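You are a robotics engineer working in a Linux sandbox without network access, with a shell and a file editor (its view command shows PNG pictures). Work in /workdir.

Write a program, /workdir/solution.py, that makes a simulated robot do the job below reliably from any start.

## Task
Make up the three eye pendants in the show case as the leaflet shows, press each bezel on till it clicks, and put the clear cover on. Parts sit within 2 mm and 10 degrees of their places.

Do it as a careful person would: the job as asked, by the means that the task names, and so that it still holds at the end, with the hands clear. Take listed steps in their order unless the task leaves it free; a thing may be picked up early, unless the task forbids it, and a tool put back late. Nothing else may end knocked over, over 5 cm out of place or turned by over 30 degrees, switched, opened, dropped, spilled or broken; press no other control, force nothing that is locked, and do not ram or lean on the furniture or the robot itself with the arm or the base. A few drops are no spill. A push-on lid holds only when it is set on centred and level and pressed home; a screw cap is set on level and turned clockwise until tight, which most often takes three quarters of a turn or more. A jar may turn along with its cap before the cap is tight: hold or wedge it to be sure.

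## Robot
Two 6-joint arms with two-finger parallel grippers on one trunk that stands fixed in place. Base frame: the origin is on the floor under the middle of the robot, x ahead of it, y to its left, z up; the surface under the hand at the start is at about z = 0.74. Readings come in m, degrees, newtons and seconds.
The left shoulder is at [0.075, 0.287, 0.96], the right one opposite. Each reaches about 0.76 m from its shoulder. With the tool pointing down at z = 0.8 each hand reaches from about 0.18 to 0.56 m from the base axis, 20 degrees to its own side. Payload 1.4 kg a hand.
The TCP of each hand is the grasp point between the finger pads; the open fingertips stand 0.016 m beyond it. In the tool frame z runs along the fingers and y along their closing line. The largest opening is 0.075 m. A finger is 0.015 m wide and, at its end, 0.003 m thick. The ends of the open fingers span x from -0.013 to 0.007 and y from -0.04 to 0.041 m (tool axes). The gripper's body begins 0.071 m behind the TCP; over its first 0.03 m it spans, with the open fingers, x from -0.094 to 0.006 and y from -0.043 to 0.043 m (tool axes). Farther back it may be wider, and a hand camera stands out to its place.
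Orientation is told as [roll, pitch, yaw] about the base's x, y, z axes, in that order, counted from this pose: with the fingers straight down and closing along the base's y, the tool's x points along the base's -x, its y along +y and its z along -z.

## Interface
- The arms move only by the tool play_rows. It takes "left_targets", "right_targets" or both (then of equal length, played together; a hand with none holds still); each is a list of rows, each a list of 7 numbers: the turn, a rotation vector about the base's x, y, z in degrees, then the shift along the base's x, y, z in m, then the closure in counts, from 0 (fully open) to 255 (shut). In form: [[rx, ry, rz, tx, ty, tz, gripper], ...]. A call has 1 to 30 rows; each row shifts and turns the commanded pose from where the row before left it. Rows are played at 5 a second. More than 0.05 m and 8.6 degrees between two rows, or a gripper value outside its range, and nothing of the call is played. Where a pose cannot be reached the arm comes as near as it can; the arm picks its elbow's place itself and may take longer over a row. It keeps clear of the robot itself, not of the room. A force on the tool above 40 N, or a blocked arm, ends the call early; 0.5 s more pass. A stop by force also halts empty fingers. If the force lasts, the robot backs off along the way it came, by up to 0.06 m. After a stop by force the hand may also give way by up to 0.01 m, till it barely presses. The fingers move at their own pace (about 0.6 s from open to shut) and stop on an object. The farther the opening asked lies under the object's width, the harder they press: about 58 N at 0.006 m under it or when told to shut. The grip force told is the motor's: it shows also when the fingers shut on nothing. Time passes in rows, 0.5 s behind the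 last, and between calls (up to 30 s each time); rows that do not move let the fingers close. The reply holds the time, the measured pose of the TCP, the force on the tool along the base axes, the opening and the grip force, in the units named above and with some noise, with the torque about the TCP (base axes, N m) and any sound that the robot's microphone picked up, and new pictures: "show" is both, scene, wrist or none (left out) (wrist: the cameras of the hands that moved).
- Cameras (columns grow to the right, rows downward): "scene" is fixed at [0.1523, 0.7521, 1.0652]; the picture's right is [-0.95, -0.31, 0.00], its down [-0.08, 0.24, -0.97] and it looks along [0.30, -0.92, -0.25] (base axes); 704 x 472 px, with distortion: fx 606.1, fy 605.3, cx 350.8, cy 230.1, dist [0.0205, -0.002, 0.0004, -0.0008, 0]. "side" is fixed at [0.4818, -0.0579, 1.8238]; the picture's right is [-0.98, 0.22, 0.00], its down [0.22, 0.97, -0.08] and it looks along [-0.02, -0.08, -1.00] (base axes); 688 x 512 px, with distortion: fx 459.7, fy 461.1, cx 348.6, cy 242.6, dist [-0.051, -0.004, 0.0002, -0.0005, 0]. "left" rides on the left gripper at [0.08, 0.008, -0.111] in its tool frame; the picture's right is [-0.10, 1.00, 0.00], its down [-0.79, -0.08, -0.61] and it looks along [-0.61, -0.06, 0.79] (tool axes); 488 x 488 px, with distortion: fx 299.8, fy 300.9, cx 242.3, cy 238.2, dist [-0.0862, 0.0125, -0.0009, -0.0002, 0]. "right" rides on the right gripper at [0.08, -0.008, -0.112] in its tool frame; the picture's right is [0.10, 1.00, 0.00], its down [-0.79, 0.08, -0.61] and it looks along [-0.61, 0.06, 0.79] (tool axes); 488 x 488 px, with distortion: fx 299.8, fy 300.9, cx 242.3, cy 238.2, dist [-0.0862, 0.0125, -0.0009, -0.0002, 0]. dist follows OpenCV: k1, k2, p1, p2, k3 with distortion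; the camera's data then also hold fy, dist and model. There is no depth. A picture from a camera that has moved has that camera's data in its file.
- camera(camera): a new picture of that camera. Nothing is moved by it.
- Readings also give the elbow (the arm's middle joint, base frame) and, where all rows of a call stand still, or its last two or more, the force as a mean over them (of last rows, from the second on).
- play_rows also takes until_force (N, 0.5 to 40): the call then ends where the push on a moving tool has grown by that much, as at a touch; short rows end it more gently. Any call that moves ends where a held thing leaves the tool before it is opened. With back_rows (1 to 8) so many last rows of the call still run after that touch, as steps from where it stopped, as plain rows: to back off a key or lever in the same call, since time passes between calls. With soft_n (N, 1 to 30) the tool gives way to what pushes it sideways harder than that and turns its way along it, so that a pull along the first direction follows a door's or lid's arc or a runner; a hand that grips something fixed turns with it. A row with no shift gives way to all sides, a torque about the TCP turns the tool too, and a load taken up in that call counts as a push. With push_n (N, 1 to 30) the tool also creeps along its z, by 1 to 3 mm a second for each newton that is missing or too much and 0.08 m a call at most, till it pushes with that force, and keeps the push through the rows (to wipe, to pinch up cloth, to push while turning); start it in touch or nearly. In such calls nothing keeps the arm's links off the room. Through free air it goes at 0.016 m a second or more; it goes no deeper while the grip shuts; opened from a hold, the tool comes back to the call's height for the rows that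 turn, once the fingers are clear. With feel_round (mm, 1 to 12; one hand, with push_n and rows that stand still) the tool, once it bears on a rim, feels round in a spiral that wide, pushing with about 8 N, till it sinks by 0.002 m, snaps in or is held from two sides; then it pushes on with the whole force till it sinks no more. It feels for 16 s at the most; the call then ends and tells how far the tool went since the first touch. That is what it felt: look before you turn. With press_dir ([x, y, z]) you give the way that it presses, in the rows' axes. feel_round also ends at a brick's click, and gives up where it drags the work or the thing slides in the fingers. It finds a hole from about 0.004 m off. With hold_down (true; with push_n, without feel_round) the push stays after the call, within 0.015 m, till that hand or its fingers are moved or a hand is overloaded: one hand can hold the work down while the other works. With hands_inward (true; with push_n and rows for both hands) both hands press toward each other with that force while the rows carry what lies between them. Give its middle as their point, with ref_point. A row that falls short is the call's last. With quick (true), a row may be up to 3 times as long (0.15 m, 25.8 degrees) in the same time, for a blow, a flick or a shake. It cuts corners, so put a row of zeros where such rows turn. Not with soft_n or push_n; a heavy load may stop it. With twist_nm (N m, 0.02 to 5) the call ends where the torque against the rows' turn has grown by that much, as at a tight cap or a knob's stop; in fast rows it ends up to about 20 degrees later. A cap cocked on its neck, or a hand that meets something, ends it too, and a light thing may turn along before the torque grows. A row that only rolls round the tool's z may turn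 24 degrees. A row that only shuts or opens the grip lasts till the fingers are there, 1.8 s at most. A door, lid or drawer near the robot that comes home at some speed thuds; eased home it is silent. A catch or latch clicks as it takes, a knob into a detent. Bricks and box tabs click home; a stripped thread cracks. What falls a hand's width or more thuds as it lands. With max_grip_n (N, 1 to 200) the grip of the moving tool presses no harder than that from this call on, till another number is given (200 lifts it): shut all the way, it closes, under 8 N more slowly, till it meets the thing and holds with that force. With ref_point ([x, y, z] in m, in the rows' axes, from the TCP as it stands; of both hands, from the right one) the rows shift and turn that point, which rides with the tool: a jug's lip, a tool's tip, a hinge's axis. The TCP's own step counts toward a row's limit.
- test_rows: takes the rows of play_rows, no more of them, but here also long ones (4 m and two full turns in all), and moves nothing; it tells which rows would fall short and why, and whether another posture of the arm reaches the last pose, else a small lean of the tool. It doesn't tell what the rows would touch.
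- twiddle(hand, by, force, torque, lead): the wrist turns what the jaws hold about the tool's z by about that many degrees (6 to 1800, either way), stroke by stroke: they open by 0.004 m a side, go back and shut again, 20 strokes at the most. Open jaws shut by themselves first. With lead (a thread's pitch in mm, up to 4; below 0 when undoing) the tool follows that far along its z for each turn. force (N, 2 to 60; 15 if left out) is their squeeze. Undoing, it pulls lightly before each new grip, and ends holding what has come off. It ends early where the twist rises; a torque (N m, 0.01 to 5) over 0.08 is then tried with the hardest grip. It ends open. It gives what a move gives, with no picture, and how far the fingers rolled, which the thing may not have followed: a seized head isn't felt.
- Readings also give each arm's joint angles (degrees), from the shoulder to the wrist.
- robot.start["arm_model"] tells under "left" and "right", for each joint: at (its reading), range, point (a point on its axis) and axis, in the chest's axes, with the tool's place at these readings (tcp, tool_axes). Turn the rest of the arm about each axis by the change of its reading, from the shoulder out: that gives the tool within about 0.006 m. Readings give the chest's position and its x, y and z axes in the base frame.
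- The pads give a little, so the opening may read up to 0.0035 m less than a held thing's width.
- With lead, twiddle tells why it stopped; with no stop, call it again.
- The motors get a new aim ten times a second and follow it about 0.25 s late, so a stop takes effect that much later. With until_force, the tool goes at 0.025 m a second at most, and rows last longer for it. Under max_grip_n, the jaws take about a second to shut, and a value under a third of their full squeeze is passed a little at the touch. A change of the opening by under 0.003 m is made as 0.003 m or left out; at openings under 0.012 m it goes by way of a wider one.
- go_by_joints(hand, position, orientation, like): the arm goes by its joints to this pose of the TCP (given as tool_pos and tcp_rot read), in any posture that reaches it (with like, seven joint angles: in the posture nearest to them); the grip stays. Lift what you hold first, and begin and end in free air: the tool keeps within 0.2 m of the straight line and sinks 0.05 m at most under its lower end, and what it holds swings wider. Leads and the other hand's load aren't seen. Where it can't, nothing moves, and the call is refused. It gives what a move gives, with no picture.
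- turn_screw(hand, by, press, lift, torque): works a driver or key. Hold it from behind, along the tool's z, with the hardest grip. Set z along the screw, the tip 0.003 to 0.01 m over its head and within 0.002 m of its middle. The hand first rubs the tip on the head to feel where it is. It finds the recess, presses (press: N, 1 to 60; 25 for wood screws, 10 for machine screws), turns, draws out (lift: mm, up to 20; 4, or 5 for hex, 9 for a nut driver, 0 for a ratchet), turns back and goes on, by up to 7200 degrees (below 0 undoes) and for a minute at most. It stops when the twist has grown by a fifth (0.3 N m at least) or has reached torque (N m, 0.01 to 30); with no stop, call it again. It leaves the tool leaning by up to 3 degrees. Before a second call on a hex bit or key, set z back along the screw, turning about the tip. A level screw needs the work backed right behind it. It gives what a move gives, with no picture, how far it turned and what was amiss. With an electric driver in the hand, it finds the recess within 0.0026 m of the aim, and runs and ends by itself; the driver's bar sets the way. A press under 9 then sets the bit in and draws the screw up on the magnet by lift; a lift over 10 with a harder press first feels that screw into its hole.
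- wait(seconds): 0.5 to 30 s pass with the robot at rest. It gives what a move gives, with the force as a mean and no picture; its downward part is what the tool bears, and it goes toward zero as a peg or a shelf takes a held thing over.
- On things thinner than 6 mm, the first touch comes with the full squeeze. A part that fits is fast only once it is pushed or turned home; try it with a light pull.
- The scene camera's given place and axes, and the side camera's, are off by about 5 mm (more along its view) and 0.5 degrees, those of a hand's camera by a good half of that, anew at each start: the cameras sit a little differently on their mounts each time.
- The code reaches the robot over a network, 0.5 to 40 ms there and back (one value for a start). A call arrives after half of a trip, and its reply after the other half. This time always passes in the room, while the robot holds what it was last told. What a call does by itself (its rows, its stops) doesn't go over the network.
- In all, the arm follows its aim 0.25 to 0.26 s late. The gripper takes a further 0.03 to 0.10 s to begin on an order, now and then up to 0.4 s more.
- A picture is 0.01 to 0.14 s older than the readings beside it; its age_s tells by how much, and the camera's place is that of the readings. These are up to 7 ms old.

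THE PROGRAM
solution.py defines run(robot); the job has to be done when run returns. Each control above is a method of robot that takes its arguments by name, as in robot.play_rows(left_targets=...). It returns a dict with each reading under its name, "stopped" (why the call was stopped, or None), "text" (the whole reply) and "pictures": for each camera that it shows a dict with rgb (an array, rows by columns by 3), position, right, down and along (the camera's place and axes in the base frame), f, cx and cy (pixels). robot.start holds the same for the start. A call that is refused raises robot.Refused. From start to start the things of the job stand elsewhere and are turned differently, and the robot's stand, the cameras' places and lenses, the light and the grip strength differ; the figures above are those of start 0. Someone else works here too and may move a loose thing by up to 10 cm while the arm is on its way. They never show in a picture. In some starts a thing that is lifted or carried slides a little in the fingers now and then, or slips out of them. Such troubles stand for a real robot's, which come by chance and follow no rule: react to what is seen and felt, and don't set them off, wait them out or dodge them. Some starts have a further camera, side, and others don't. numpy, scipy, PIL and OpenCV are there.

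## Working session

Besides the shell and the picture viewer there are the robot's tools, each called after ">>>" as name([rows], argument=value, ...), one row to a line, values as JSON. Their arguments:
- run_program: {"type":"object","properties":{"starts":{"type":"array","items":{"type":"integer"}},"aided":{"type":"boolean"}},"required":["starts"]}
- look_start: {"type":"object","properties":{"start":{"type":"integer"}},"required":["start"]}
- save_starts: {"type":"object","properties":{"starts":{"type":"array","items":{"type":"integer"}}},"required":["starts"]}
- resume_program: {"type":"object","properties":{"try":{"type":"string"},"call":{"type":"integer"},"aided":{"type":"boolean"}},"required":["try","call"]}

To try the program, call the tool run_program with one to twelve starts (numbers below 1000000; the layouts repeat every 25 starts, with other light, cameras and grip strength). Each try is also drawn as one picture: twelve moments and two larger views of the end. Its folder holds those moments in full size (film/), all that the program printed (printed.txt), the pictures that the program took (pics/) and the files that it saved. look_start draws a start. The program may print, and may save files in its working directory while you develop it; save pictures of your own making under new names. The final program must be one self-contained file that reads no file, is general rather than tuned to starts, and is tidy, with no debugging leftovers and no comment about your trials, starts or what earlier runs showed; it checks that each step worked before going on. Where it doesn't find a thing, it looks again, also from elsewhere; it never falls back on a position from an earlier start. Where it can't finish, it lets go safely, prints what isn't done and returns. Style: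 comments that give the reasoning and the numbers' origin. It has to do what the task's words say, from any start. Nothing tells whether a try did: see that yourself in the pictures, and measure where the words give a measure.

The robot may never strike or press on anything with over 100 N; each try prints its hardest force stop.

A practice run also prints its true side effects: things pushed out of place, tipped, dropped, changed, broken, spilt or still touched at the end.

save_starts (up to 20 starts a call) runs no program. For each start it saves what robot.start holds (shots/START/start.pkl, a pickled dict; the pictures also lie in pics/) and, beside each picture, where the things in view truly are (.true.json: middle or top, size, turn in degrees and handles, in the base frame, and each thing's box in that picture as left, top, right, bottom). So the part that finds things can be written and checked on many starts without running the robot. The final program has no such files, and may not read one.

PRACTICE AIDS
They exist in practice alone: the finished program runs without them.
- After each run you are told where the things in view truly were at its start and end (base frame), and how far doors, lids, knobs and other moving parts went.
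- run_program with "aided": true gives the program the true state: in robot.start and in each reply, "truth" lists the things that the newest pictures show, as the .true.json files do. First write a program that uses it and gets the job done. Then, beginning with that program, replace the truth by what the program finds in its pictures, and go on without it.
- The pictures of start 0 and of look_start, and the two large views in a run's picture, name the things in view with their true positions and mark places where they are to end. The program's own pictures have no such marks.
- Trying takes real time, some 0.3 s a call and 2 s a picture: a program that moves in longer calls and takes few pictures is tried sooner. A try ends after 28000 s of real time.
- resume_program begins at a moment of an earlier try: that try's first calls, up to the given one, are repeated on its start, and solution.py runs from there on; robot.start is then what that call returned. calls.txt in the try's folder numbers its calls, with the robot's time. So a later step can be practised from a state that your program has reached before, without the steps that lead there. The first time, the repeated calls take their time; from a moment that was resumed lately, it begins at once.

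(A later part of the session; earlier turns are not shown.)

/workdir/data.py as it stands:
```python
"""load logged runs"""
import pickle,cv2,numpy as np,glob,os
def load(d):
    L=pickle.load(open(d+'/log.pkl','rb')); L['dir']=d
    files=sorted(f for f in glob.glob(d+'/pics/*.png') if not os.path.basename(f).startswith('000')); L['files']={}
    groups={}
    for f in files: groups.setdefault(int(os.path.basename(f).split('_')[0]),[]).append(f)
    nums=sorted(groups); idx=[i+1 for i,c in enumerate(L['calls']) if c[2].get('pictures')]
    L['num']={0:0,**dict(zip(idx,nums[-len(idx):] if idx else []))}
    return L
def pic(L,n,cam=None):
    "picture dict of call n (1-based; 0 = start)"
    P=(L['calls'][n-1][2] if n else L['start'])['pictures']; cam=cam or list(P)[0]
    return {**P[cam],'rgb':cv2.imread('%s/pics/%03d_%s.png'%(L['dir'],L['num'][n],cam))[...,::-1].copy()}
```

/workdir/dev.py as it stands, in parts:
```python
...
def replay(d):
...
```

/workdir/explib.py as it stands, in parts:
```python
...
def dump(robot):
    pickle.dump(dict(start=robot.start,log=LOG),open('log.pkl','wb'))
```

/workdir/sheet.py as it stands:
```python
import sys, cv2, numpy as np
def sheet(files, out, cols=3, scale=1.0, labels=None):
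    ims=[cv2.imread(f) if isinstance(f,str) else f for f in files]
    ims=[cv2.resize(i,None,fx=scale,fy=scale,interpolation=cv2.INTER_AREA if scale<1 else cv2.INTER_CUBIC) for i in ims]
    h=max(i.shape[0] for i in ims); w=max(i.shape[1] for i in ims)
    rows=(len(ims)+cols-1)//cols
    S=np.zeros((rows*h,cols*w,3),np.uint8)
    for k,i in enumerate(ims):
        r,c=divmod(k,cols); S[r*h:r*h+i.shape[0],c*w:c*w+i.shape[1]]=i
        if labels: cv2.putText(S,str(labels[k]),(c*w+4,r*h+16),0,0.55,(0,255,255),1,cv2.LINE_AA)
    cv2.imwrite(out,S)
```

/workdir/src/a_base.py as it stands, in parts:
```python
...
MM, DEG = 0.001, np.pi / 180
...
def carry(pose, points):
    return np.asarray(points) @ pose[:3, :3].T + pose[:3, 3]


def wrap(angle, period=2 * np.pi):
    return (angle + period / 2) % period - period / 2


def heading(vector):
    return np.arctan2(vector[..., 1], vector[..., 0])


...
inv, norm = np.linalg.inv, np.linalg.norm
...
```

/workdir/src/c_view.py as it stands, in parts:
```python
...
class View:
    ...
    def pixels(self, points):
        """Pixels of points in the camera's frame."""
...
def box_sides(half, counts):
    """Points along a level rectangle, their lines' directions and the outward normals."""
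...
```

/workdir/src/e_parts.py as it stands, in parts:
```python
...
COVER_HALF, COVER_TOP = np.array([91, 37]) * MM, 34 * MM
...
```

```bash
cd /workdir; cat src/f_plan.py; cat o.sh dev_log.py build.py; for s in 9 18 0 12; do echo == $s; grep -n -i -A8 "fit_in cover\|fit_in gold cover" runs/021_start$s/out.txt | cut -c1-150 | head -24; done
```

```text
# ---------------------------------------------------------------- planning a move

YAWS, LEANS = np.arange(0, 360, 10) * DEG, np.arange(5, 56, 5) * DEG
# Places where a part may be put down between two moves: both arms reach the middle ones.
SPOTS = np.array([(x, y, TABLE) for x in np.arange(0.30, 0.57, 0.0375) for y in np.arange(-0.44, 0.45, 0.04)])
# The jaws come down this much wider than what they take.
ROOM = 14 * MM


def grip_pose(yaw, lean, point):
    """Tool pose with the fingertips level with this point, and the pads' middles just above it."""
    axes = hand_axes(yaw, lean)
    ahead = (4 * MM * np.cos(1.2 * np.asarray(lean)) ** 2)[..., None] * level(yaw)
    return frame(axes, point - ahead - axes @ TIP)


def postures(rig, arm, poses):
    """Joint readings for a stack of tool poses, and which of them the arm can take."""
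    exact = solve_joints(arm.side, poses)
    q = exact - rig.error(arm, arm.q)
    camera, wrist = [poses[..., 0, :3] @ point + poses[..., 0, 3] for point in ([0.09, 0, -0.111], -LINKS[5])]
    least, greatest = span(poses)
    # The limits for the camera, the wrist and the elbow are where test_rows finds the trunk too near.
    return q, (in_range(q) & (exact[..., 2] > LOWEST[2]) & (least > arm.lane[0]) & (greatest < arm.lane[1])
               & (camera > 0.198) & (wrist > 0.205) & (q[..., 2] < 156 * DEG))


def wall_foot(view):
    """How clearly the view shows the foot of a wall on the right, and its y.

    It is a dark line with the bluer table on the robot's side.
    """
    step, size, middle = 2 * MM, 200, -0.57
    pixels = view.from_above(frame(origin=(0.45, middle, TABLE)), (size, size), step)
    colour, shown = np.log(np.maximum(view.sample(pixels), 0.01)), view.shows(pixels)
    light, blueness, shown = colour.mean(-1), colour[..., 2] - colour[..., 0], shown[:, :-12] & shown[:, 12:]
    line = np.minimum(light[:, :-12], light[:, 12:]) - light[:, 6:-6] + blueness[:, 12:] - blueness[:, :-12]
    line = np.ma.median(np.ma.masked_where(~shown, line), 0).filled(0) * (shown.sum(0) > 30)
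    return line.max(), middle + (line.argmax() + 6 - size // 2) * step


def view_posture(rig, arm, point, swing=0, lean=0, clearance=0.08):
    """A posture that shows the point clear of the fingers, from close by and about this swing and lean."""
    swings, leans, distances = [grid.ravel() for grid in np.meshgrid(
        np.arange(-60, 61, 10) * DEG, np.arange(-15, 51, 5) * DEG, np.arange(0.16, 0.5, 0.02))]
    axes = hand_axes(heading(point - SHOULDER * [1, arm.side, 1]) + swings, leans)
    # 16 degrees off the tool's z is half way between the fingertips and the picture's edge.
    in_tool = rig.mount(arm)[:3, 3] + np.outer(distances, turn(Y, -16 * DEG) @ Z)
    poses = frame(axes, point - np.einsum("nij,nj->ni", axes, in_tool))
    able = postures(rig, arm, poses)[1] & (poses[:, 2, 3] > TABLE + TIP[2] + clearance)
    cost = ((swings - swing) / (20 * DEG)) ** 2 + ((leans - lean) / (10 * DEG)) ** 2 + 40 * distances
    if not able.any():
        raise Trouble(f"the {arm.name} camera cannot get a look there")
    return np.clip(rig.joints(arm, poses[np.argmin(np.where(able, cost, np.inf))]), LOWEST, HIGHEST)


class Planner:
    """Chooses grips by what the arms reach and what stands on the table."""
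    STEP, SHAPE, PLANE = 3 * MM, (280, 520), frame(origin=(0.5, 0, TABLE + 3 * MM))

    def __init__(self, rig, arms, parts):
        self.rig, self.arms, self.parts = rig, arms, parts
        self.bare = np.zeros(self.SHAPE, bool)      # where bare table has been seen
        self.failures = []                          # (arm, point, yaw, lean) of grips that went wrong
        self.heights = self.clutter = None

    def cells(self, points):
        at = np.round((points[..., :2] - self.PLANE[:2, 3]) / self.STEP).astype(int) + np.array(self.SHAPE) // 2
        return np.clip(at, 0, np.array(self.SHAPE) - 1)

    def patch(self, points):
        """The cells under the hull of these points."""
        hull = cv2.convexHull(np.int32(self.cells(points)[:, ::-1]))
        return cv2.fillConvexPoly(np.zeros(self.SHAPE, np.uint8), hull, 1) > 0

    def see(self, view, round_part=None):
        """Add the bare table that a view shows. Round the given part it overrules earlier views."""
        pixels = view.from_above(self.PLANE, self.SHAPE, self.STEP)
        if round_part:
            self.bare &= ~(self.patch(round_part.pose[:3, 3] + 0.06 * level(ROUND)) & view.shows(pixels))
        self.bare |= view.share(pixels, view.has["table"]) > 0.6

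    def draw(self, handled):
        """Map the heights of everything but the handled part and what lies beneath it in its seat."""
        self.clutter = cv2.morphologyEx(np.uint8(~self.bare), cv2.MORPH_OPEN, np.ones((2, 2))) > 0
        margin, case = 3 * MM, self.rig.case
        things = [carry(case, box_corners(BASE_HALF + margin, 0, BASE_TOP - MM)),
                  carry(case, box_corners(PAD_HALF + margin, 0, PAD_TOP))]
        for part in self.parts:
            pose = case @ part.home if part.seated else part.pose
            if pose is None or part.seated and (part.home[0, 3] == handled.home[0, 3] or handled.kind == "cover"):
                continue
            if part is handled:
                self.clutter &= ~self.patch(carry(pose, part.shape(6 * MM)))
                if part.kind == "back":
                    self.clutter &= ~self.patch(carry(pose, LUG + 9 * MM * level(ROUND)))
                if part.kind == "cover":
                    self.clutter &= ~self.patch(carry(pose, box_corners(COVER_HALF, 0, 0)))
                continue
            things.append(carry(pose, part.shape(margin)))
            if part.kind == "cover":
                things.append(carry(pose, box_corners(COVER_HALF + 2 * margin, 0, COVER_TOP)))
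        # What is not known is at least as high as the drying board.
        self.heights = self.clutter * 8 * MM
        for points in things:
            self.heights = np.maximum(self.heights, self.patch(points) * (points[:, 2].max() - TABLE))

    def costs(self, arm, points, opening):
        """For each point, yaw and lean, the cost of setting the fingertips there; infinite if it can't be."""
        yaws, leans = np.meshgrid(YAWS, LEANS, indexing="ij")
        points = np.reshape(points, (-1, 1, 1, 3))
        poses = grip_pose(yaws, leans, points)
        q, able = postures(self.rig, arm, poses)
        elbow, pitch, tilt, roll = np.moveaxis(q[..., 2:], -1, 0) / DEG
        # A stretched elbow and a leaning hand are less exact; the limits leave room to correct.
        cost = (np.maximum(0, 65 - elbow) / 20) ** 2 + (leans / (30 * DEG)) ** 2 + (roll / 80) ** 2 + (tilt / 30) ** 2
        able &= (np.abs(roll) < 100) & (pitch < 76)
        outline = hand_outline(opening)
        hand = np.einsum("nij,pj->npi", poses[able][:, :3, :3], outline) + poses[able][:, None, :3, 3]
        rows, columns = np.moveaxis(self.cells(hand), -1, 0)
        above = hand[..., 2] - TABLE - 0.04 * norm(outline - TIP * [1, 0, 1], axis=1) * (outline[:, 2] < 0.01)
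        depth = np.maximum(self.heights[rows, columns] - above - 0.1 * MM, 0) / MM
        fingers = outline[:, 0] < 0.01
        # A fingertip that lands on something does no harm and is noticed; the camera must touch nothing.
        # Unknown things may be as high as the clay horns, 40 mm.
        cost[able] += (np.minimum(3 * depth.max(1), 9) + 4 * (depth > 0).sum(1) ** 0.5
                       + np.where(depth[:, ~fingers].any(1), np.inf, 0)
                       + 3 * (self.clutter[rows, columns] & (above < 0.045))[:, ~fingers].any(1))
        for other, point, yaw, lean in self.failures:
            if other is arm:
                near = norm(points[..., :2] - point[:2], axis=-1) < 0.025
                cost += 6 * near * np.exp(-(wrap(yaws - yaw) / (30 * DEG)) ** 2 - ((leans - lean) / (20 * DEG)) ** 2)
        return np.where(able, cost, np.inf)

    def touch(self, part, point, opening, busy, own=0):
        """The best (arm, yaw, lean) to touch a part in the case. Changing from the busy arm costs a little."""
        self.draw(part)
        costs = np.array([self.costs(arm, point, opening)[0] + own + 0.7 * (arm is not busy) for arm in self.arms])
        arm, yaw, lean = np.unravel_index(costs.argmin(), costs.shape)
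        if not np.isfinite(costs.min()):
            raise Trouble(f"no arm reaches the {part.name} in the case")
        return self.arms[arm], YAWS[yaw], LEANS[lean]

    def grip_costs(self, part, facing):
        """What the part itself adds, for each yaw and lean, while its x has this heading."""
        cost = np.zeros((len(YAWS), len(LEANS)))
        if part.kind == "back":         # a finger must not meet the lug
            cost[np.abs(np.sin(YAWS - facing)) < np.sin(42 * DEG)] = np.inf
        if part.kind == "eye":          # a finger that leans much gets less of the low rim
            cost += np.maximum(0, LEANS / DEG - 30) / 5
        return cost

    def room(self, part):
        """For each spot and heading of the part, whether the table is free there."""
        footprint = (square(0.1, 0.01) * (*(COVER_HALF + 0.012) / 0.1, 0) if part.kind == "cover"
                     else np.vstack([level(ROUND) * radius for radius in (0.008, 0.018, 0.028, 0.038)]))
        rows, columns = np.moveaxis(self.cells(SPOTS[:, None, None] + footprint @ turn(Z, YAWS).mT), -1, 0)
        return ~self.heights[rows, columns].any(-1) & (SPOTS[:, 1:2] > self.arms[1].lane[0] + 0.1)

    def move(self, part, seat):
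        """The next move that takes the part toward this seat, or just to a free spot if seat is None.

        It gives (arm, yaw at the pick, lean, yaw at the end, spot or None for the seat), or None if no
        hand can take the part. The hand keeps its lean, so that the part stays level, and turns about
        the upright. Where one move doesn't do, the first leaves the part where a second will.
        """
        self.draw(part)
        count, opening, facing = len(YAWS), 2 * part.radius + ROOM, heading(part.pose[:3, 0])
        ahead = (np.arange(count)[:, None] + np.arange(count)) % count      # [turn, yaw] -> yaw after it
        own = self.grip_costs(part, facing)
        if part.perched:        # close along the line that it is tilted about
            own += (30 * (level(YAWS + np.pi / 2) @ part.pose[:3, 2]) ** 2 * 4)[:, None]
        height = max(part.grip_point[2] + 2 * MM, TABLE) if part.perched else TABLE + part.grip_height
        picks = [self.costs(arm, (*part.grip_point[:2], height), opening)[0] + own for arm in self.arms]
        turns, total = np.zeros(count), np.full(1, np.inf)
        if seat is not None:
            period = {"back": 2 * np.pi, "cover": np.pi}.get(part.kind, 10 * DEG)
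            turns[np.abs(wrap(YAWS - heading(seat[:3, 0]) + facing, period)) > 5.01 * DEG] = np.inf
            ends = [self.costs(arm, carry(seat, part.grip_height * Z), opening - 4 * MM)[0] for arm in self.arms]
            total = np.array([pick + end[ahead] + turns[:, None, None] for pick, end in zip(picks, ends)])
            if part.perched:
                total[:] = np.inf
        best = total.min()
        if best > 7:
            room = np.roll(self.room(part), -round(facing / YAWS[1]), 1)      # [spot, turn]
            spots, room = SPOTS[room.any(1)], room[room.any(1)]
            stops = [self.costs(arm, spots + part.grip_height * Z, opening) for arm in self.arms]
            later = np.zeros(room.shape)
            if seat is not None:
                for first in range(count):
                    rest = np.nonzero(np.isfinite(np.roll(turns, -first)))[0]
                    end = [end[ahead[rest]].min(0) + self.grip_costs(part, facing + YAWS[first]) for end in ends]
                    later[:, first] = np.min([(stop + e).min((1, 2)) for stop, e in zip(stops, end)], 0)
            # Where no second move would do, a third may; it has most choice from the table's middle.
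            later = np.minimum(later, 40 + 30 * norm(spots[:, :2] - (0.4, 0), axis=1)[:, None])
            later += np.where(room, 3 + 3 * norm(spots - part.pose[:3, 3], axis=1)[:, None], np.inf)
            staged = np.array([np.float32(pick) + np.float32(stop)[:, ahead] + np.float32(later)[..., None, None]
                               for pick, stop in zip(picks, stops)])
            if staged.size and staged.min() < best:
                arm, spot, change, yaw, lean = np.unravel_index(staged.argmin(), staged.shape)
                dbg("   plan", best, "staged", staged.min(), "pick", picks[arm][yaw, lean], "later", later[spot, change])  #DBG
                return self.arms[arm], YAWS[yaw], LEANS[lean], YAWS[ahead[change, yaw]], spots[spot]
        if not np.isfinite(best):
            return None
        arm, change, yaw, lean = np.unravel_index(total.argmin(), total.shape)
        dbg("   plan", best, "pick", picks[arm][yaw, lean])  #DBG
        return self.arms[arm], YAWS[yaw], LEANS[lean], YAWS[ahead[change, yaw]], None

    def refuge(self, arm, part, lean, facing):
        """The best (yaw, spot) to put a held part down. facing is its heading for a yaw of 0."""
        self.draw(part)
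        room = np.roll(self.room(part), -round(facing / YAWS[1]), 1)
        costs = self.costs(arm, SPOTS + part.grip_height * Z, 2 * part.radius + ROOM)[..., np.abs(LEANS - lean).argmin()]
        costs = np.where(room, costs + 10 * norm(SPOTS - self.rig.tool(arm)[:3, 3], axis=1)[:, None], np.inf)
        if not np.isfinite(costs.min()):
            raise Trouble(f"there is no free spot for the {part.name}")
        spot, yaw = np.unravel_index(costs.argmin(), costs.shape)
        return YAWS[yaw], SPOTS[spot]

    def stretch(self, part):
        """For a part beyond every grip: (arm, tool pose, pull) to draw it nearer with the shut fingers.

        Rolled on its side the hand can lean much farther before its camera meets the table.
        """
        self.draw(part)
        arm = min(self.arms, key=lambda arm: norm(part.pose[:3, 3] - SHOULDER * [1, arm.side, 1]))
        out = heading(part.pose[:3, 3] - SHOULDER * [1, arm.side, 1])
        pulls = -0.075 * level(out + np.array([0, 20, -20, 40, -40]) * DEG)
        track = part.shape(4 * MM) + part.pose[:3, 3]
        pull = min(pulls, key=lambda pull: (self.heights[self.patch(np.vstack([track, track + pull]))] > 0).sum() // 20)
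        swings, leans, rolls = [grid.ravel() * DEG for grid in np.meshgrid(
            np.arange(-20, 21, 10), np.arange(20, 66, 2.5), np.arange(-90, 91, 15))]
        axes = hand_axes(out + swings, leans) @ turn(Z, rolls)
        top = part.pose[:3, 3] + (COVER_TOP if part.kind == "cover" else 6 * MM) * Z
        # On a bezel or an eye the tips hook in a little beyond the middle; on the cover they stay short of the knob.
        poses = frame(axes, top + level(out) * (-0.02 if part.kind == "cover" else 3 * MM) - axes @ (TIP[2] * Z))
        outline = np.vstack([hand_outline(0), box_corners((0.05, 0.043), -0.101, -0.071) - 0.044 * X])
        outline = outline[outline[:, 2] < -0.015]
        clearance = np.inf
        for share in (0, 0.5, 1):
            hand = np.einsum("nij,pj->npi", axes, outline) + poses[:, None, :3, 3] + share * pull
            rows, columns = np.moveaxis(self.cells(hand), -1, 0)
            clearance = np.minimum(clearance, (hand[..., 2] - TABLE - self.heights[rows, columns]).min(1))
        q, able = postures(self.rig, arm, poses)
        merit = np.minimum(clearance, 0.02) / MM + np.minimum(q[:, 2] / DEG, 45) - np.abs(rolls) / DEG / 30
        merit[~able | (clearance < 3 * MM)] = -np.inf
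        if not np.isfinite(merit.max()):
            raise Trouble(f"the {part.name} is out of reach")
        dbg("   stretch", *(np.array([swings, leans, rolls])[:, merit.argmax()] / DEG), clearance[merit.argmax()] * 1e3, q[merit.argmax()] / DEG)  #DBG
        return arm, poses[merit.argmax()], pull
#!/bin/bash
# o.sh dir [pattern] : condensed log
grep -E "${2:-TROUBLE|CRASH|  move|check|press |drag|cpu|stretch}" $1/out.txt | sed -E 's/ +/ /g; s/the commanded pose is now the measured one//' | cut -c1-${3:-150}


# ---- development only
import pickle, time
NOTES = []
class Logged:
    def __init__(s, robot):
        s.robot, s.start, s.Refused, s.calls = robot, robot.start, robot.Refused, []
    def __getattr__(s, name):
        def call(**k):
            if len(s.calls) > 750 or sum(1 for n in NOTES if n[1][:1] == ('TROUBLE',)) > 7: raise RuntimeError('dev cap')
            r = getattr(s.robot, name)(**k)
            s.calls.append((name, k, {**r, 'pictures': {c: {a: b for a, b in p.items() if a != 'rgb'} for c, p in r.get('pictures', {}).items()}}))
            return r
        return call
def dbg(*a, **k):
    NOTES.append((len(ROBOT.calls) if ROBOT else 0, a, k))
    if a:
        with np.printoptions(precision=2, suppress=True, linewidth=200):
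            print(len(ROBOT.calls) if ROBOT else 0, *[round(float(x), 2) if isinstance(x, (float, np.floating)) else x for x in a], file=OUT, flush=True)
ROBOT = None
OUT = None
_run = run
def run(robot):
    global ROBOT, OUT
    ROBOT = Logged(robot); OUT = open('out.txt', 'w'); t = time.process_time()
    try: _run(ROBOT)
    except Exception:
        import traceback; dbg('CRASH', traceback.format_exc()); print('CRASH', traceback.format_exc()[-100:])
    finally:
        dbg('cpu', time.process_time() - t)
        pickle.dump(dict(start={**robot.start, 'pictures': {c: {a: b for a, b in p.items() if a != 'rgb'} for c, p in robot.start['pictures'].items()}}, calls=ROBOT.calls, notes=NOTES), open('log.pkl', 'wb'))
"""python build.py [final | extra.py ...]"""
import glob,sys,re
text=''.join(open(f).read().rstrip('\n')+'\n\n\n' for f in sorted(glob.glob('/workdir/src/[a-z]_*.py')))
if sys.argv[1:]==['final']:
    text=''.join(l for l in text.splitlines(True) if not l.rstrip().endswith('#DBG')).rstrip('\n')+'\n'
else:
    text+=''.join(open(f).read()+'\n' for f in sys.argv[1:])+open('/workdir/dev_log.py').read()
compile(text,'solution.py','exec'); open('/workdir/solution.py','w').write(text)
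== 9
311:434 fit_in cover
312-437    examine cover 0.84 1 [671.46 391.79 738.38] -56.86
313-437    plan 3.99 pick 2.2
314-437   move cover left 350.0 40.0 330.0 None 
315-440    track 0.79 1 [-7.17  0.93 -0.91]
316-441     aim 0 [-0.75 -1.68] 9.34
317-444    track 0.71 1 [ 0.61 -0.59 -0.3 ]
318-446     aim 0 [-0.33 -0.35] 19.2
319-449    track 0.71 1 [-0.33 -1.39 -0.41]
--
323:453 fit_in cover
324-456    examine cover 0.84 1 [669.01 393.66 738.68] -57.12
325-456    plan 9.13 staged 8.94 pick 3.28 later 3.88
326-456   move cover left 30.0 40.0 20.0 [0.52 0.44 0.74] 
327-459    track 0.79 1 [-2.86 -2.02  0.99]
328-460     aim 0 [-0.03  1.77] 14.77
329-464    track 0.81 1 [-0.56 -0.9  -0.36]
330-464    straddle [2.05 2.46 0.  ] 0.28 33.58 [-2.7  0.3  1.1]
331-465    gripped 15.7 22.6
--
333:468 fit_in cover
334-471    examine cover 0.84 1 [667.42 397.1  738.97] -56.83
335-471    plan 10.03 pick 8.0
336-471   move cover left 330.0 40.0 310.0 None 
== 18
329:470 fit_in cover
330-473    examine cover 0.54 1 [350.79 -16.34 738.45] 66.34
331-475    examine cover 0.68 1 [348.25 -16.3  740.78] 66.62
332-475    plan 0.2 pick 0.07
333-475   move cover right 60.0 5.0 350.0 None 
334-478    track 0.5 1 [ 1.78 -1.8  -0.23]
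335-479     aim 0 [ 0.21 -0.33] 13.09
336-482    track 0.52 1 [-0.12 -0.75  1.38]
337-482    straddle [ 1.08 -0.15  0.  ] -0.57 35.31 [-1.5 -0.6  4. ]
--
340:486 fit_in cover
341-489    examine cover 0.54 1 [350.57 -16.32 739.14] 66.54
342-491    examine cover 0.61 1 [348.71 -16.64 740.96] 66.67
343-491    plan 1.17 pick 1.06
344-491   move cover right 110.0 5.0 40.0 None 
345-494    track 0.33 1 [ 0.54 -1.45  0.22]
346-494 TROUBLE the cover is not where it was
347:496 fit_in cover
348-499    examine cover 0.6 1 [350.59 -16.06 739.39] 66.54
349-499    plan 1.36 pick 0.78
350-499   move cover right 330.0 5.0 80.0 None 
351-502    track 0.59 1 [-2.55 -1.82  1.46]
352-503     aim 0 [-0.56  0.88] 18.29
353-506    track 0.69 1 [ 0.29 -0.06 -0.72]
== 0
360:495 fit_in cover
361-499    examine cover 0.67 1 [585.02 212.73 742.44] -74.53
362-499    plan 3.29 pick 1.44
363-499   move cover left 340.0 35.0 330.0 None 
364-502    track 0.64 1 [ 0.16  1.88 -0.48]
365-503     aim 0 [-2.03 -1.3 ] 12.26
366-504     aim 1 [ 2.83 -1.37] 19.63
367-505     aim 2 [0.28 0.53] 14.56
368-508    track 0.58 1 [ 0.95 -0.62 -1.6 ]
--
372:512 fit_in cover
373-515    examine cover 0.69 1 [585.31 213.41 742.22] -74.68
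374-515    plan 7.22 pick 4.12
375-515   move cover left 10.0 40.0 0.0 None 
376-518    track 0.92 1 [ 2.93 -0.07 -2.1 ]
377-519     aim 0 [0.94 0.74] 12.18
378-522    track 0.69 1 [-0.19  0.05 -0.23]
379-522    straddle [ 1.66 -0.23  0.  ] 0.23 34.11 [-0.6 -0.2  3.3]
380-523    gripped 15.6 23.1
--
382:526 fit_in cover
383-529    examine cover 0.69 1 [586.4  214.87 742.  ] -74.46
384-529    plan 7.58 pick 5.11
385-529   move cover left 310.0 40.0 300.0 None 
== 12
401:544 fit_in cover
402-548    examine cover 0.83 1 [610.27 269.8  740.38] -84.61
403-548    plan 2.15 pick 0.97
404-548   move cover left 20.0 25.0 290.0 None 
405-551    track 0.47 1 [-1.94 -0.84 -0.06]
406-551 TROUBLE the cover is not where it was
407:553 fit_in cover
408-556    examine cover 0.82 1 [610.22 270.48 740.26] -84.49
409-556    plan 5.57 pick 4.55
410-556   move cover left 50.0 30.0 320.0 None 
411-559    track 0.8 1 [-0.78 -1.29  0.29]
412-560     aim 0 [ 0.69 -1.35] 15.32
413-563    track 0.53 1 [-2.   -0.24  0.18]
414-563    straddle [-0.67 -1.29  0.  ] -0.92 33.8 [-3.6  0.3  1.9]
415-564    gripped 15.6 21.6
--
417:567 fit_in cover
418-570    examine cover 0.84 1 [611.96 269.39 740.24] -84.59
419-570    plan 5.9 pick 2.94
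420-570   move cover left 300.0 30.0 30.0 None 
421-573    track 0.72 1 [-2.29  3.38  1.34]
422-574     aim 0 [ 0.45 -3.48] 18.71
423-575     aim 1 [ 0.22 -0.  ] 12.46
424-578    track 0.68 1 [-0.41  0.05 -1.05]
```

```bash
cd /workdir; for s in 9 18 0 12; do echo == $s; grep -E "TROUBLE|gripped" runs/021_start$s/out.txt | tail -14| cut -c1-150 | grep -B1 TROUBLE; done; sed -n '330,345p' runs/021_start18/out.txt | cut -c1-150; cat pv.py
```

```text
== 9
313 TROUBLE the silver bezel is not where it was
--
450    gripped 15.4 23.0
450 TROUBLE the jaws shut to 15 mm, which is not the cover
465    gripped 15.7 22.6
465 TROUBLE the jaws shut to 16 mm, which is not the cover
488 TROUBLE the cover is not where it was
505 TROUBLE a finger has landed on something beside the cover
519    gripped 15.4 21.4
519 TROUBLE the jaws shut to 15 mm, which is not the cover
532 TROUBLE the cover is not where it was
545 TROUBLE the cover is not where it was
    if len(s.calls) > 750 or sum(1 for n in NOTES if n[1][:1] == ('TROUBLE',)) > 7: raise RuntimeError('dev cap')
== 18
483    gripped 15.6 24.3
483 TROUBLE the jaws shut to 16 mm, which is not the cover
494 TROUBLE the cover is not where it was
511 TROUBLE a finger has landed on something beside the cover
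521 TROUBLE the cover is not where it was
534    gripped 15.6 23.4
534 TROUBLE the jaws shut to 16 mm, which is not the cover
545 TROUBLE the cover is not where it was
553 TROUBLE the cover is not where it was
561 TROUBLE the cover is not where it was
    if len(s.calls) > 750 or sum(1 for n in NOTES if n[1][:1] == ('TROUBLE',)) > 7: raise RuntimeError('dev cap')
== 0
509    gripped 15.6 22.5
509 TROUBLE the jaws shut to 16 mm, which is not the cover
523    gripped 15.6 23.1
523 TROUBLE the jaws shut to 16 mm, which is not the cover
537    gripped 15.6 22.3
537 TROUBLE the jaws shut to 16 mm, which is not the cover
551    gripped 15.6 20.9
551 TROUBLE the jaws shut to 16 mm, which is not the cover
566    gripped 15.6 23.2
566 TROUBLE the jaws shut to 16 mm, which is not the cover
580    gripped 15.6 22.7
580 TROUBLE the jaws shut to 16 mm, which is not the cover
594 TROUBLE the cover is not where it was
    if len(s.calls) > 750 or sum(1 for n in NOTES if n[1][:1] == ('TROUBLE',)) > 7: raise RuntimeError('dev cap')
== 12
411    gripped 39.7 27.1
437 TROUBLE the silver bezel does not come down in its place
--
494    gripped 39.9 21.6
551 TROUBLE the cover is not where it was
564    gripped 15.6 21.6
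564 TROUBLE the jaws shut to 16 mm, which is not the cover
579    gripped 15.6 22.3
579 TROUBLE the jaws shut to 16 mm, which is not the cover
592 TROUBLE the cover is not where it was
605    gripped 15.6 21.5
605 TROUBLE the jaws shut to 16 mm, which is not the cover
    if len(s.calls) > 750 or sum(1 for n in NOTES if n[1][:1] == ('TROUBLE',)) > 7: raise RuntimeError('dev cap')
473    examine cover 0.54 1 [350.79 -16.34 738.45] 66.34
475    examine cover 0.68 1 [348.25 -16.3  740.78] 66.62
475    plan 0.2 pick 0.07
475   move cover right 60.0 5.0 350.0 None 
478    track 0.5 1 [ 1.78 -1.8  -0.23]
479     aim 0 [ 0.21 -0.33] 13.09
482    track 0.52 1 [-0.12 -0.75  1.38]
482    straddle [ 1.08 -0.15  0.  ] -0.57 35.31 [-1.5 -0.6  4. ]
483    gripped 15.6 24.3
483 TROUBLE the jaws shut to 16 mm, which is not the cover
486 fit_in cover
489    examine cover 0.54 1 [350.57 -16.32 739.14] 66.54
491    examine cover 0.61 1 [348.71 -16.64 740.96] 66.67
491    plan 1.17 pick 1.06
491   move cover right 110.0 5.0 40.0 None 
494    track 0.33 1 [ 0.54 -1.45  0.22]
"python pv.py dir n1 n2 ... [-c cx,cy,w,h] [-s scale] [-k cols]: montage of a run's pictures"
import sys,glob,cv2,numpy as np
from sheet import sheet
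from data import *
a=sys.argv[1:]; o={'-c':'244,170,300,300','-s':'1.3','-k':'4'}
for k in o:
    if k in a: i=a.index(k); o[k]=a[i+1]; del a[i:i+2]
cx,cy,w,h=map(int,o['-c'].split(',')); ims=[]; L=load(a[0])
for n in a[1:]:
    im=cv2.getRectSubPix(pic(L,int(n))['rgb'][...,::-1].copy(),(w,h),(cx,cy)).astype(float)
    ims.append(np.clip(255*(im/np.percentile(im,99.5))**.75,0,255).astype(np.uint8))
sheet(ims,'tmp/s.png',int(o['-k']),float(o['-s']),a[1:])
```

```bash
cd /workdir; python pv.py runs/021_start18 473 475 478 482 494 502 506 -c 244,220,440,440 -s 1.0 -k 4
```

```text
(no output)
```

View /workdir/tmp/s.png

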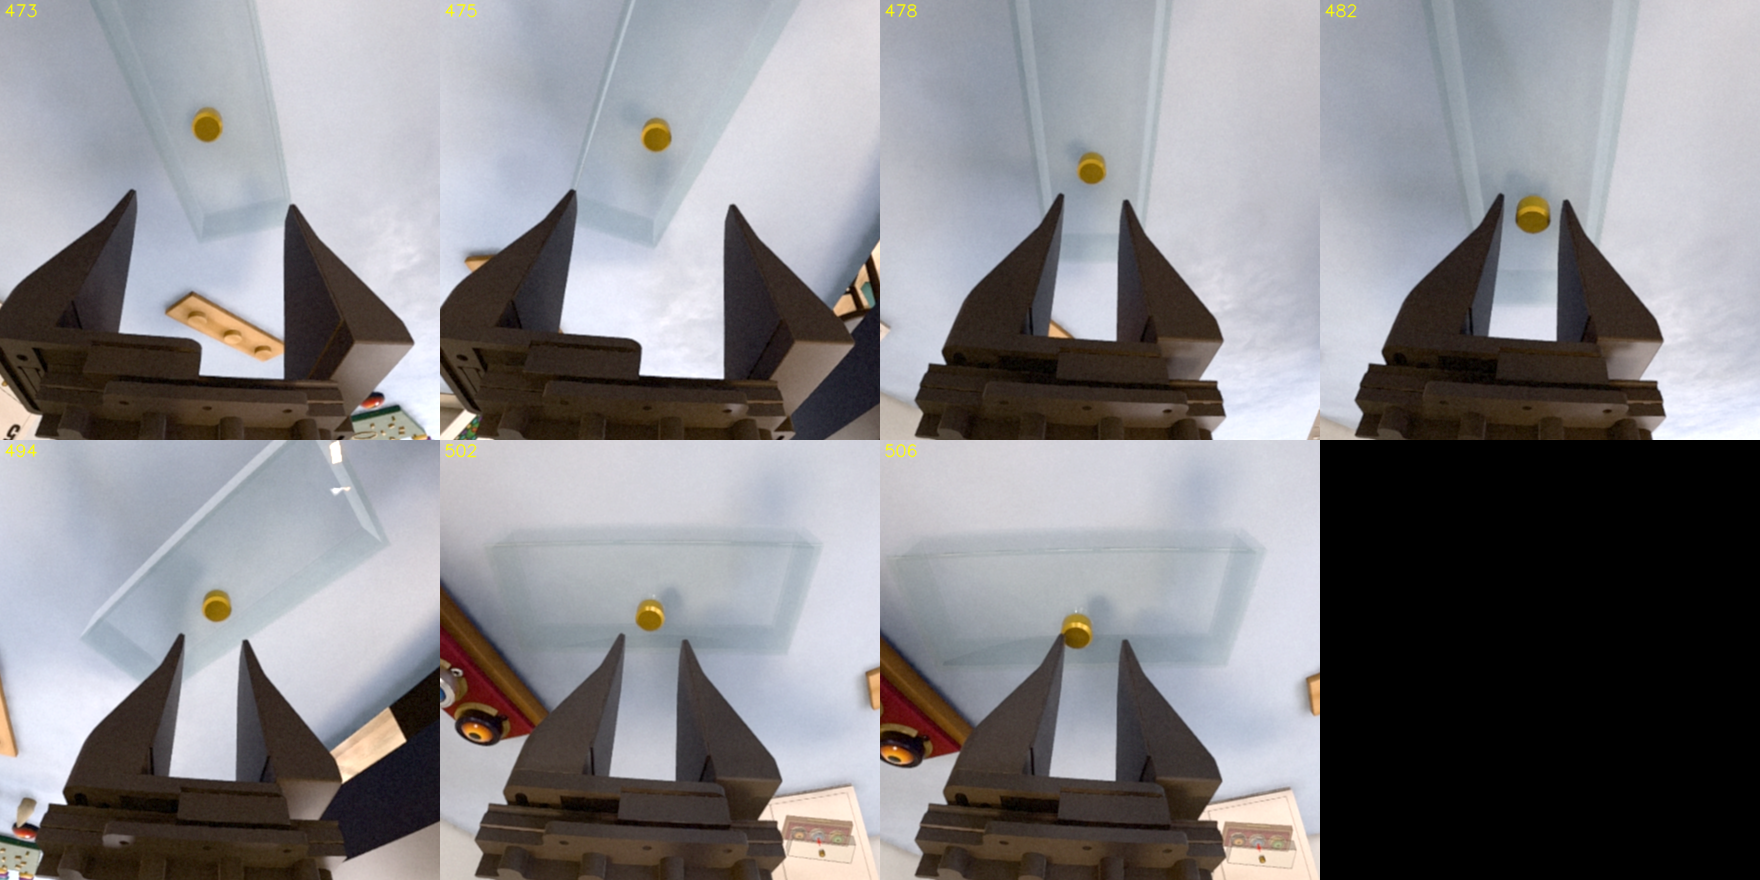

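```bash
cd /workdir; cat dev.py data.py; cat t20.py | head -40; cat ed.py
```

```text
"""offline helpers: program namespace + rebuilding rig/views from logs"""
import glob,sys,os,pickle,cv2,numpy as np
from data import *
from sheet import sheet
np.set_printoptions(precision=2,suppress=True,linewidth=190)
def dbg(*a,**k): pass
for f in sorted(glob.glob('/workdir/src/[a-z]_*.py')): exec(compile(open(f).read(),f,'exec'))
class Stub:
    def __init__(s,L): s.start=L['start']
def rebuild(L):
    robot=Stub(L); arms={n:Arm(robot,n) for n in('left','right')}; rig=Rig(robot,arms.values()); views=[]
    for n,(name,kw,r) in enumerate(L['calls'],1):
        if 'time' in r:
            for a in arms.values(): a.read(r)
        for c in r.get('pictures',{}):
            if c in arms: v=View(rig,arms[c],pic(L,n,c)); v.n=n; v.truth=r.get('truth',[]); views.append(v)
    return rig,arms,views
def show(v,fits=(),sc=2,mask=None,crop=None,gain=150):
    im=np.clip(255*np.clip(v.image[...,::-1]*gain/255,0,1)**.8,0,255).astype(np.uint8); im=cv2.resize(im,None,fx=sc,fy=sc,interpolation=cv2.INTER_CUBIC)
    if mask is not None: cv2.drawContours(im,cv2.findContours(cv2.resize(mask.astype(np.uint8),None,fx=sc,fy=sc,interpolation=0),1,1)[0],-1,(255,255,0))
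    for f in fits:
        for p,u,m,s in zip(*f.trace):
            if s: cv2.circle(im,tuple(np.round(((p+.5)*sc-.5)*8).astype(int)),8,(0,255,0) if u and abs(m)<.8 else (255,0,255),-1,cv2.LINE_AA,3)
    if crop is not None: im=cv2.getRectSubPix(im,(int(crop[2]*sc),int(crop[3]*sc)),(float(crop[0]*sc),float(crop[1]*sc)))
    return im
def truths(L):
    "all truth entries seen, by name"
    out={}
    for r in [L['start']]+[c[2] for c in L['calls']]:
        for t in r.get('truth',[]): out.setdefault((t['name'],tuple(np.round(t['centre'],2))),t)
    return list(out.values())
def calibrated(d):
    L=load(d); rig,arms,views=rebuild(L); rig.state,rig.doubt=[x.copy() for x in pickle.load(open('/workdir/tmp/rigs.pkl','rb'))[d]]
    for v in views: v.hand=v.hand_mask()
    return L,rig,arms,views
KEYS=['back gold','eye green','back silver','eye blue','back black','eye orange','cover','bezel gold','bezel silver','bezel black']
def true_parts(L):
    "key -> truth; order of the truth lists gives the colour (needs all in view somewhere)"
    lists=[r['truth'] for r in [L['start']]+[c[2] for c in L['calls']] if r.get('truth')]
    key=lambda t:(t['name'],tuple(np.round(t['centre'],2)))
    out={}
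    for name,keys in(('locket back',KEYS[0:6:2]),('locket eye',KEYS[1:6:2]),('snap bezel',KEYS[7:]),('case cover',['cover']),('show case',['case'])):
        items={key(t):t for l in lists for t in l if t['name']==name}
        before={k:set() for k in items}
        for l in lists:
            ks=[key(t) for t in l if t['name']==name]
            for i,k in enumerate(ks): before[k]|=set(ks[:i])
        for _ in range(3):
            for k in before: before[k]|=set().union(*[before[j] for j in before[k]])
        for kk,k in zip(keys,sorted(items,key=lambda k:len(before[k]))): out[kk]=items[k]
    return out
def replay(d):
    "views with the rig state that the run had then"
    L=load(d); rig,arms,views=rebuild(L); S={n:k['rig'] for n,a,k in L['notes'] if 'rig' in k}
    def each():
        for v in views:
            if v.n in S: rig.state=S[v.n].copy()
            v.hand=v.hand_mask(); yield v
    return L,rig,each()
"""load logged runs"""
import pickle,cv2,numpy as np,glob,os
def load(d):
    L=pickle.load(open(d+'/log.pkl','rb')); L['dir']=d
    files=sorted(f for f in glob.glob(d+'/pics/*.png') if not os.path.basename(f).startswith('000')); L['files']={}
    groups={}
    for f in files: groups.setdefault(int(os.path.basename(f).split('_')[0]),[]).append(f)
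    nums=sorted(groups); idx=[i+1 for i,c in enumerate(L['calls']) if c[2].get('pictures')]
    L['num']={0:0,**dict(zip(idx,nums[-len(idx):] if idx else []))}
    return L
def pic(L,n,cam=None):
    "picture dict of call n (1-based; 0 = start)"
    P=(L['calls'][n-1][2] if n else L['start'])['pictures']; cam=cam or list(P)[0]
    return {**P[cam],'rgb':cv2.imread('%s/pics/%03d_%s.png'%(L['dir'],L['num'][n],cam))[...,::-1].copy()}
import dev
from dev import *
LOG=[]
dev.dbg=lambda *a,**k: LOG.append(' '.join(str(np.round(x,1) if not isinstance(x,str) and x is not None else x) for x in a).strip())
S=[s for s in pickle.load(open('tmp/seats.pkl','rb')) if s['part'].kind in sys.argv[1:]]
S.sort(key=lambda s:-s['part'].tilt)
for s in S:
    p=s['part']; LOG.clear()
    b,o=off_home(p,s["looks"]); bad=(p.tilt>2)!=(b>1)
    if bad or p.tilt>2 or 'all' in sys.argv: print('BAD' if bad else '',s['d'][5:8]+s['d'][14:],s['n'],p.name,p.tilt,(p.e*1e3).round(1),"b %.2f"%b,*[l[:22] for l in LOG])
"tiny edit helper"
class F:
    def __init__(s,name): s.p='/workdir/src/'+name; s.t=open(s.p).read()
    def rep(s,a,b):
        assert s.t.count(a)==1,(s.t.count(a),a[:80]); s.t=s.t.replace(a,b); return s
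    def between(s,a,b,new):
        "replace from the start of a up to (not incl.) b; b None = end"
        assert s.t.count(a)==1,(s.t.count(a),a[:80]); i=s.t.index(a); j=len(s.t) if b is None else s.t.index(b,i+1); s.t=s.t[:i]+new+s.t[j:]; return s
    def save(s): compile(s.t,s.p,'exec'); open(s.p,'w').write(s.t)
```

```bash
cd /workdir; cat > t24.py <<'E'
"cover views -> tmp/cov.pkl"
from dev import *
import copy
out=[]
for d in sys.argv[1:]:
    L,rig,views=replay(d); N={n:k for n,a,k in L['notes'] if k.get('part')=='cover'}
    for v in views:
        t=[t for t in v.truth if t['name']=='case cover']
        if v.n in N and t:
            v2=copy.copy(v); v2.rig=copy.copy(rig); v2.rig.state=rig.state.copy(); v2.arm=copy.copy(v.arm); v2.rig.mounts={v2.arm:rig.mounts[v.arm]}; v2.arm.robot=None; v2.arm.true_pose=None
            v2.has={}
            out.append(dict(d=d,n=v.n,view=v2,t=t[0],pose=N[v.n].get('pose'),stage=N[v.n].get('stage')))
print(len(out),out[0]['t'])
pickle.dump(out,open('tmp/cov.pkl','wb'))
E
python t24.py runs/021_start*; cat > t25.py <<'E'
from dev import *
S=pickle.load(open('tmp/cov.pkl','rb')); ims=[]
for s in S[int(sys.argv[1])::int(sys.argv[2])][:8]:
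    v=s['view']; p=s['pose']; g=v.image@np.float32([.5,.3,.2]); g=np.log(np.maximum(g,.05)); m=np.median(g[:250]); 
    im=np.uint8(np.clip(128+(g-m)*400,0,255)); sc=1.5; im=cv2.cvtColor(cv2.resize(im,None,fx=sc,fy=sc,interpolation=cv2.INTER_CUBIC),cv2.COLOR_GRAY2BGR)
    pts,_,_=box_sides(COVER_HALF,(10,4))
    for z,c in((0,(0,255,0)),(COVER_TOP,(0,0,255))):
        for q in v.pixels(carry(inv(v.pose)@p,pts+z*Z)): cv2.circle(im,tuple(np.round(((q+.5)*sc-.5)*8).astype(int)),8,c,-1,cv2.LINE_AA,3)
    ims.append(im[:480,40:-40]); print(s['d'][-7:],s['n'],s['stage'],round(wrap(heading(p[:3,0])-s['t']['yaw_deg']*DEG,np.pi)/DEG,1) if 'yaw_deg' in s['t'] else s['t'])
sheet(ims,'tmp/s.png',3,1,[str(i) for i in range(len(ims))])
E
python t25.py 0 9 | cut -c1-200
```

```text
84 {'name': 'case cover', 'centre': [0.575, 0.21, 0.766], 'size': [0.182, 0.074, 0.052], 'yaw': -75.0, 'tilt': 0, 'foot_top_z': [0.74, 0.791]}
_start0 499 examine {'name': 'case cover', 'centre': [0.575, 0.21, 0.766], 'size': [0.182, 0.074, 0.052], 'yaw': -75.0, 'tilt': 0, 'foot_top_z': [0.74, 0.791]}
_start0 543 examine {'name': 'case cover', 'centre': [0.577, 0.211, 0.766], 'size': [0.182, 0.074, 0.052], 'yaw': -75.0, 'tilt': 0, 'foot_top_z': [0.74, 0.791]}
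_start0 586 examine {'name': 'case cover', 'centre': [0.577, 0.21, 0.766], 'size': [0.182, 0.074, 0.052], 'yaw': -75.0, 'tilt': 0, 'foot_top_z': [0.74, 0.791]}
start12 573 track {'name': 'case cover', 'centre': [0.607, 0.276, 0.766], 'size': [0.182, 0.074, 0.052], 'yaw': -83.0, 'tilt': 0, 'foot_top_z': [0.74, 0.791]}
start18 475 examine {'name': 'case cover', 'centre': [0.351, -0.016, 0.766], 'size': [0.182, 0.074, 0.052], 'yaw': 67.0, 'tilt': 0, 'foot_top_z': [0.74, 0.791]}
start18 511 track {'name': 'case cover', 'centre': [0.351, -0.016, 0.766], 'size': [0.182, 0.074, 0.052], 'yaw': 68.0, 'tilt': 0, 'foot_top_z': [0.74, 0.791]}
start18 545 track {'name': 'case cover', 'centre': [0.35, -0.016, 0.766], 'size': [0.182, 0.074, 0.052], 'yaw': 68.0, 'tilt': 0, 'foot_top_z': [0.74, 0.791]}
_start9 456 examine {'name': 'case cover', 'centre': [0.676, 0.37, 0.766], 'size': [0.182, 0.074, 0.052], 'yaw': 122.0, 'tilt': 0, 'foot_top_z': [0.74, 0.791]}
```

View /workdir/tmp/s.png

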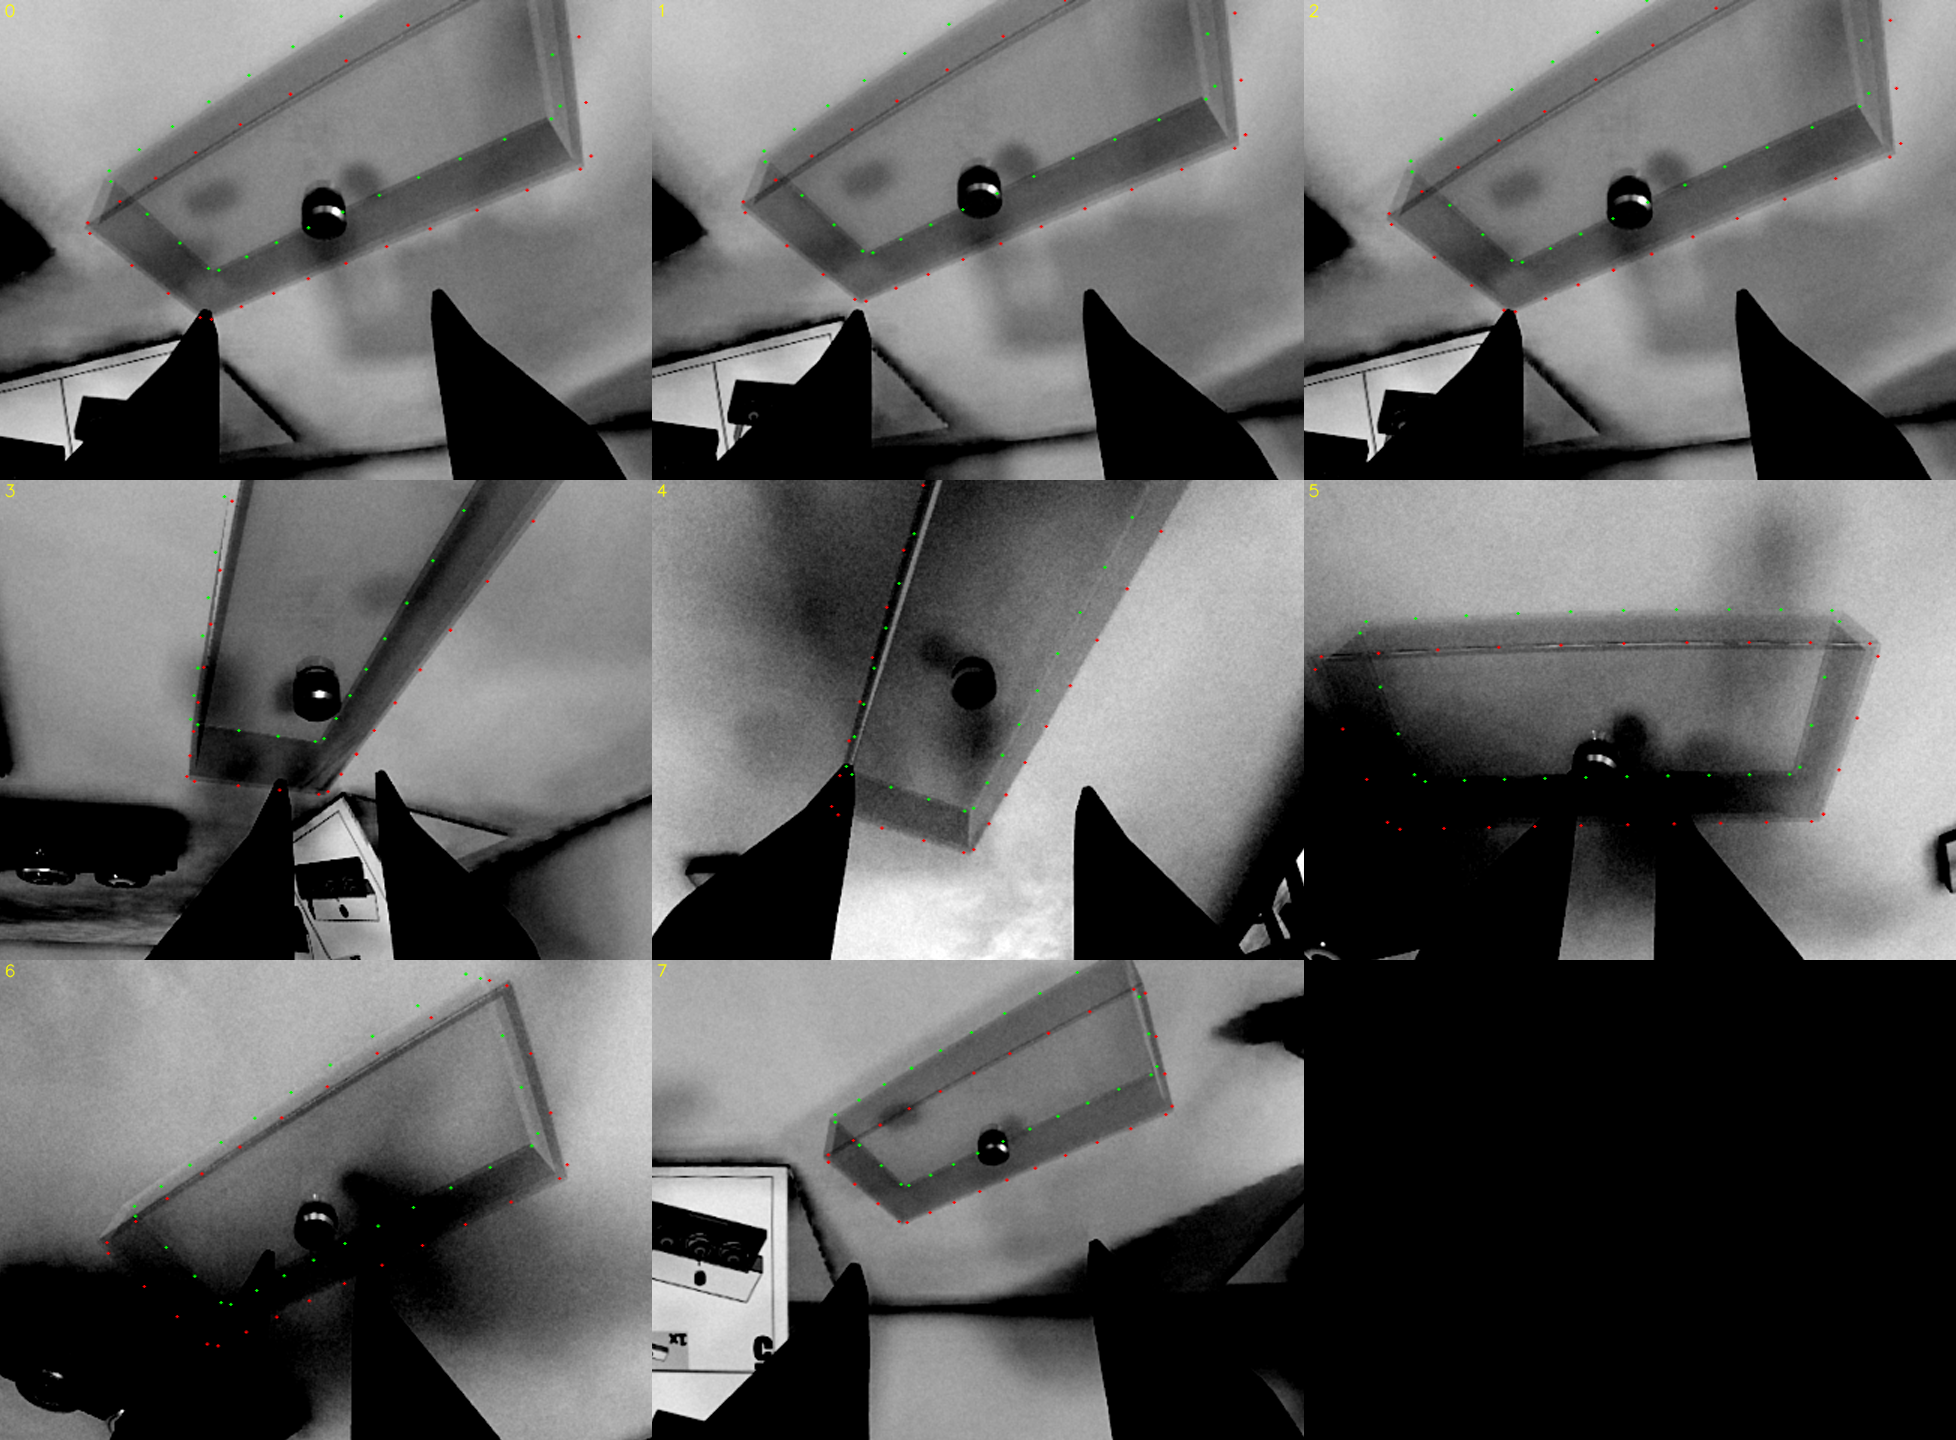

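```bash
cd /workdir; sed -e 's/g=v.image@np.float32(\[.5,.3,.2\]); g=np.log(np.maximum(g,.05));/lg=np.log(np.maximum(cv2.GaussianBlur(v.image,None,1),.05)); g=lg@np.float32([1,-1,0])*4;/' -e 's/sc=1.5/sc=1.1/' -e 's/im\[:480,40:-40\]/im[:350,30:-30]/' -e "s/'tmp\/s.png',3/'tmp\/s.png',4/" t25.py > t26.py; python t26.py 0 9 >/dev/null
```

```text
(no output)
```

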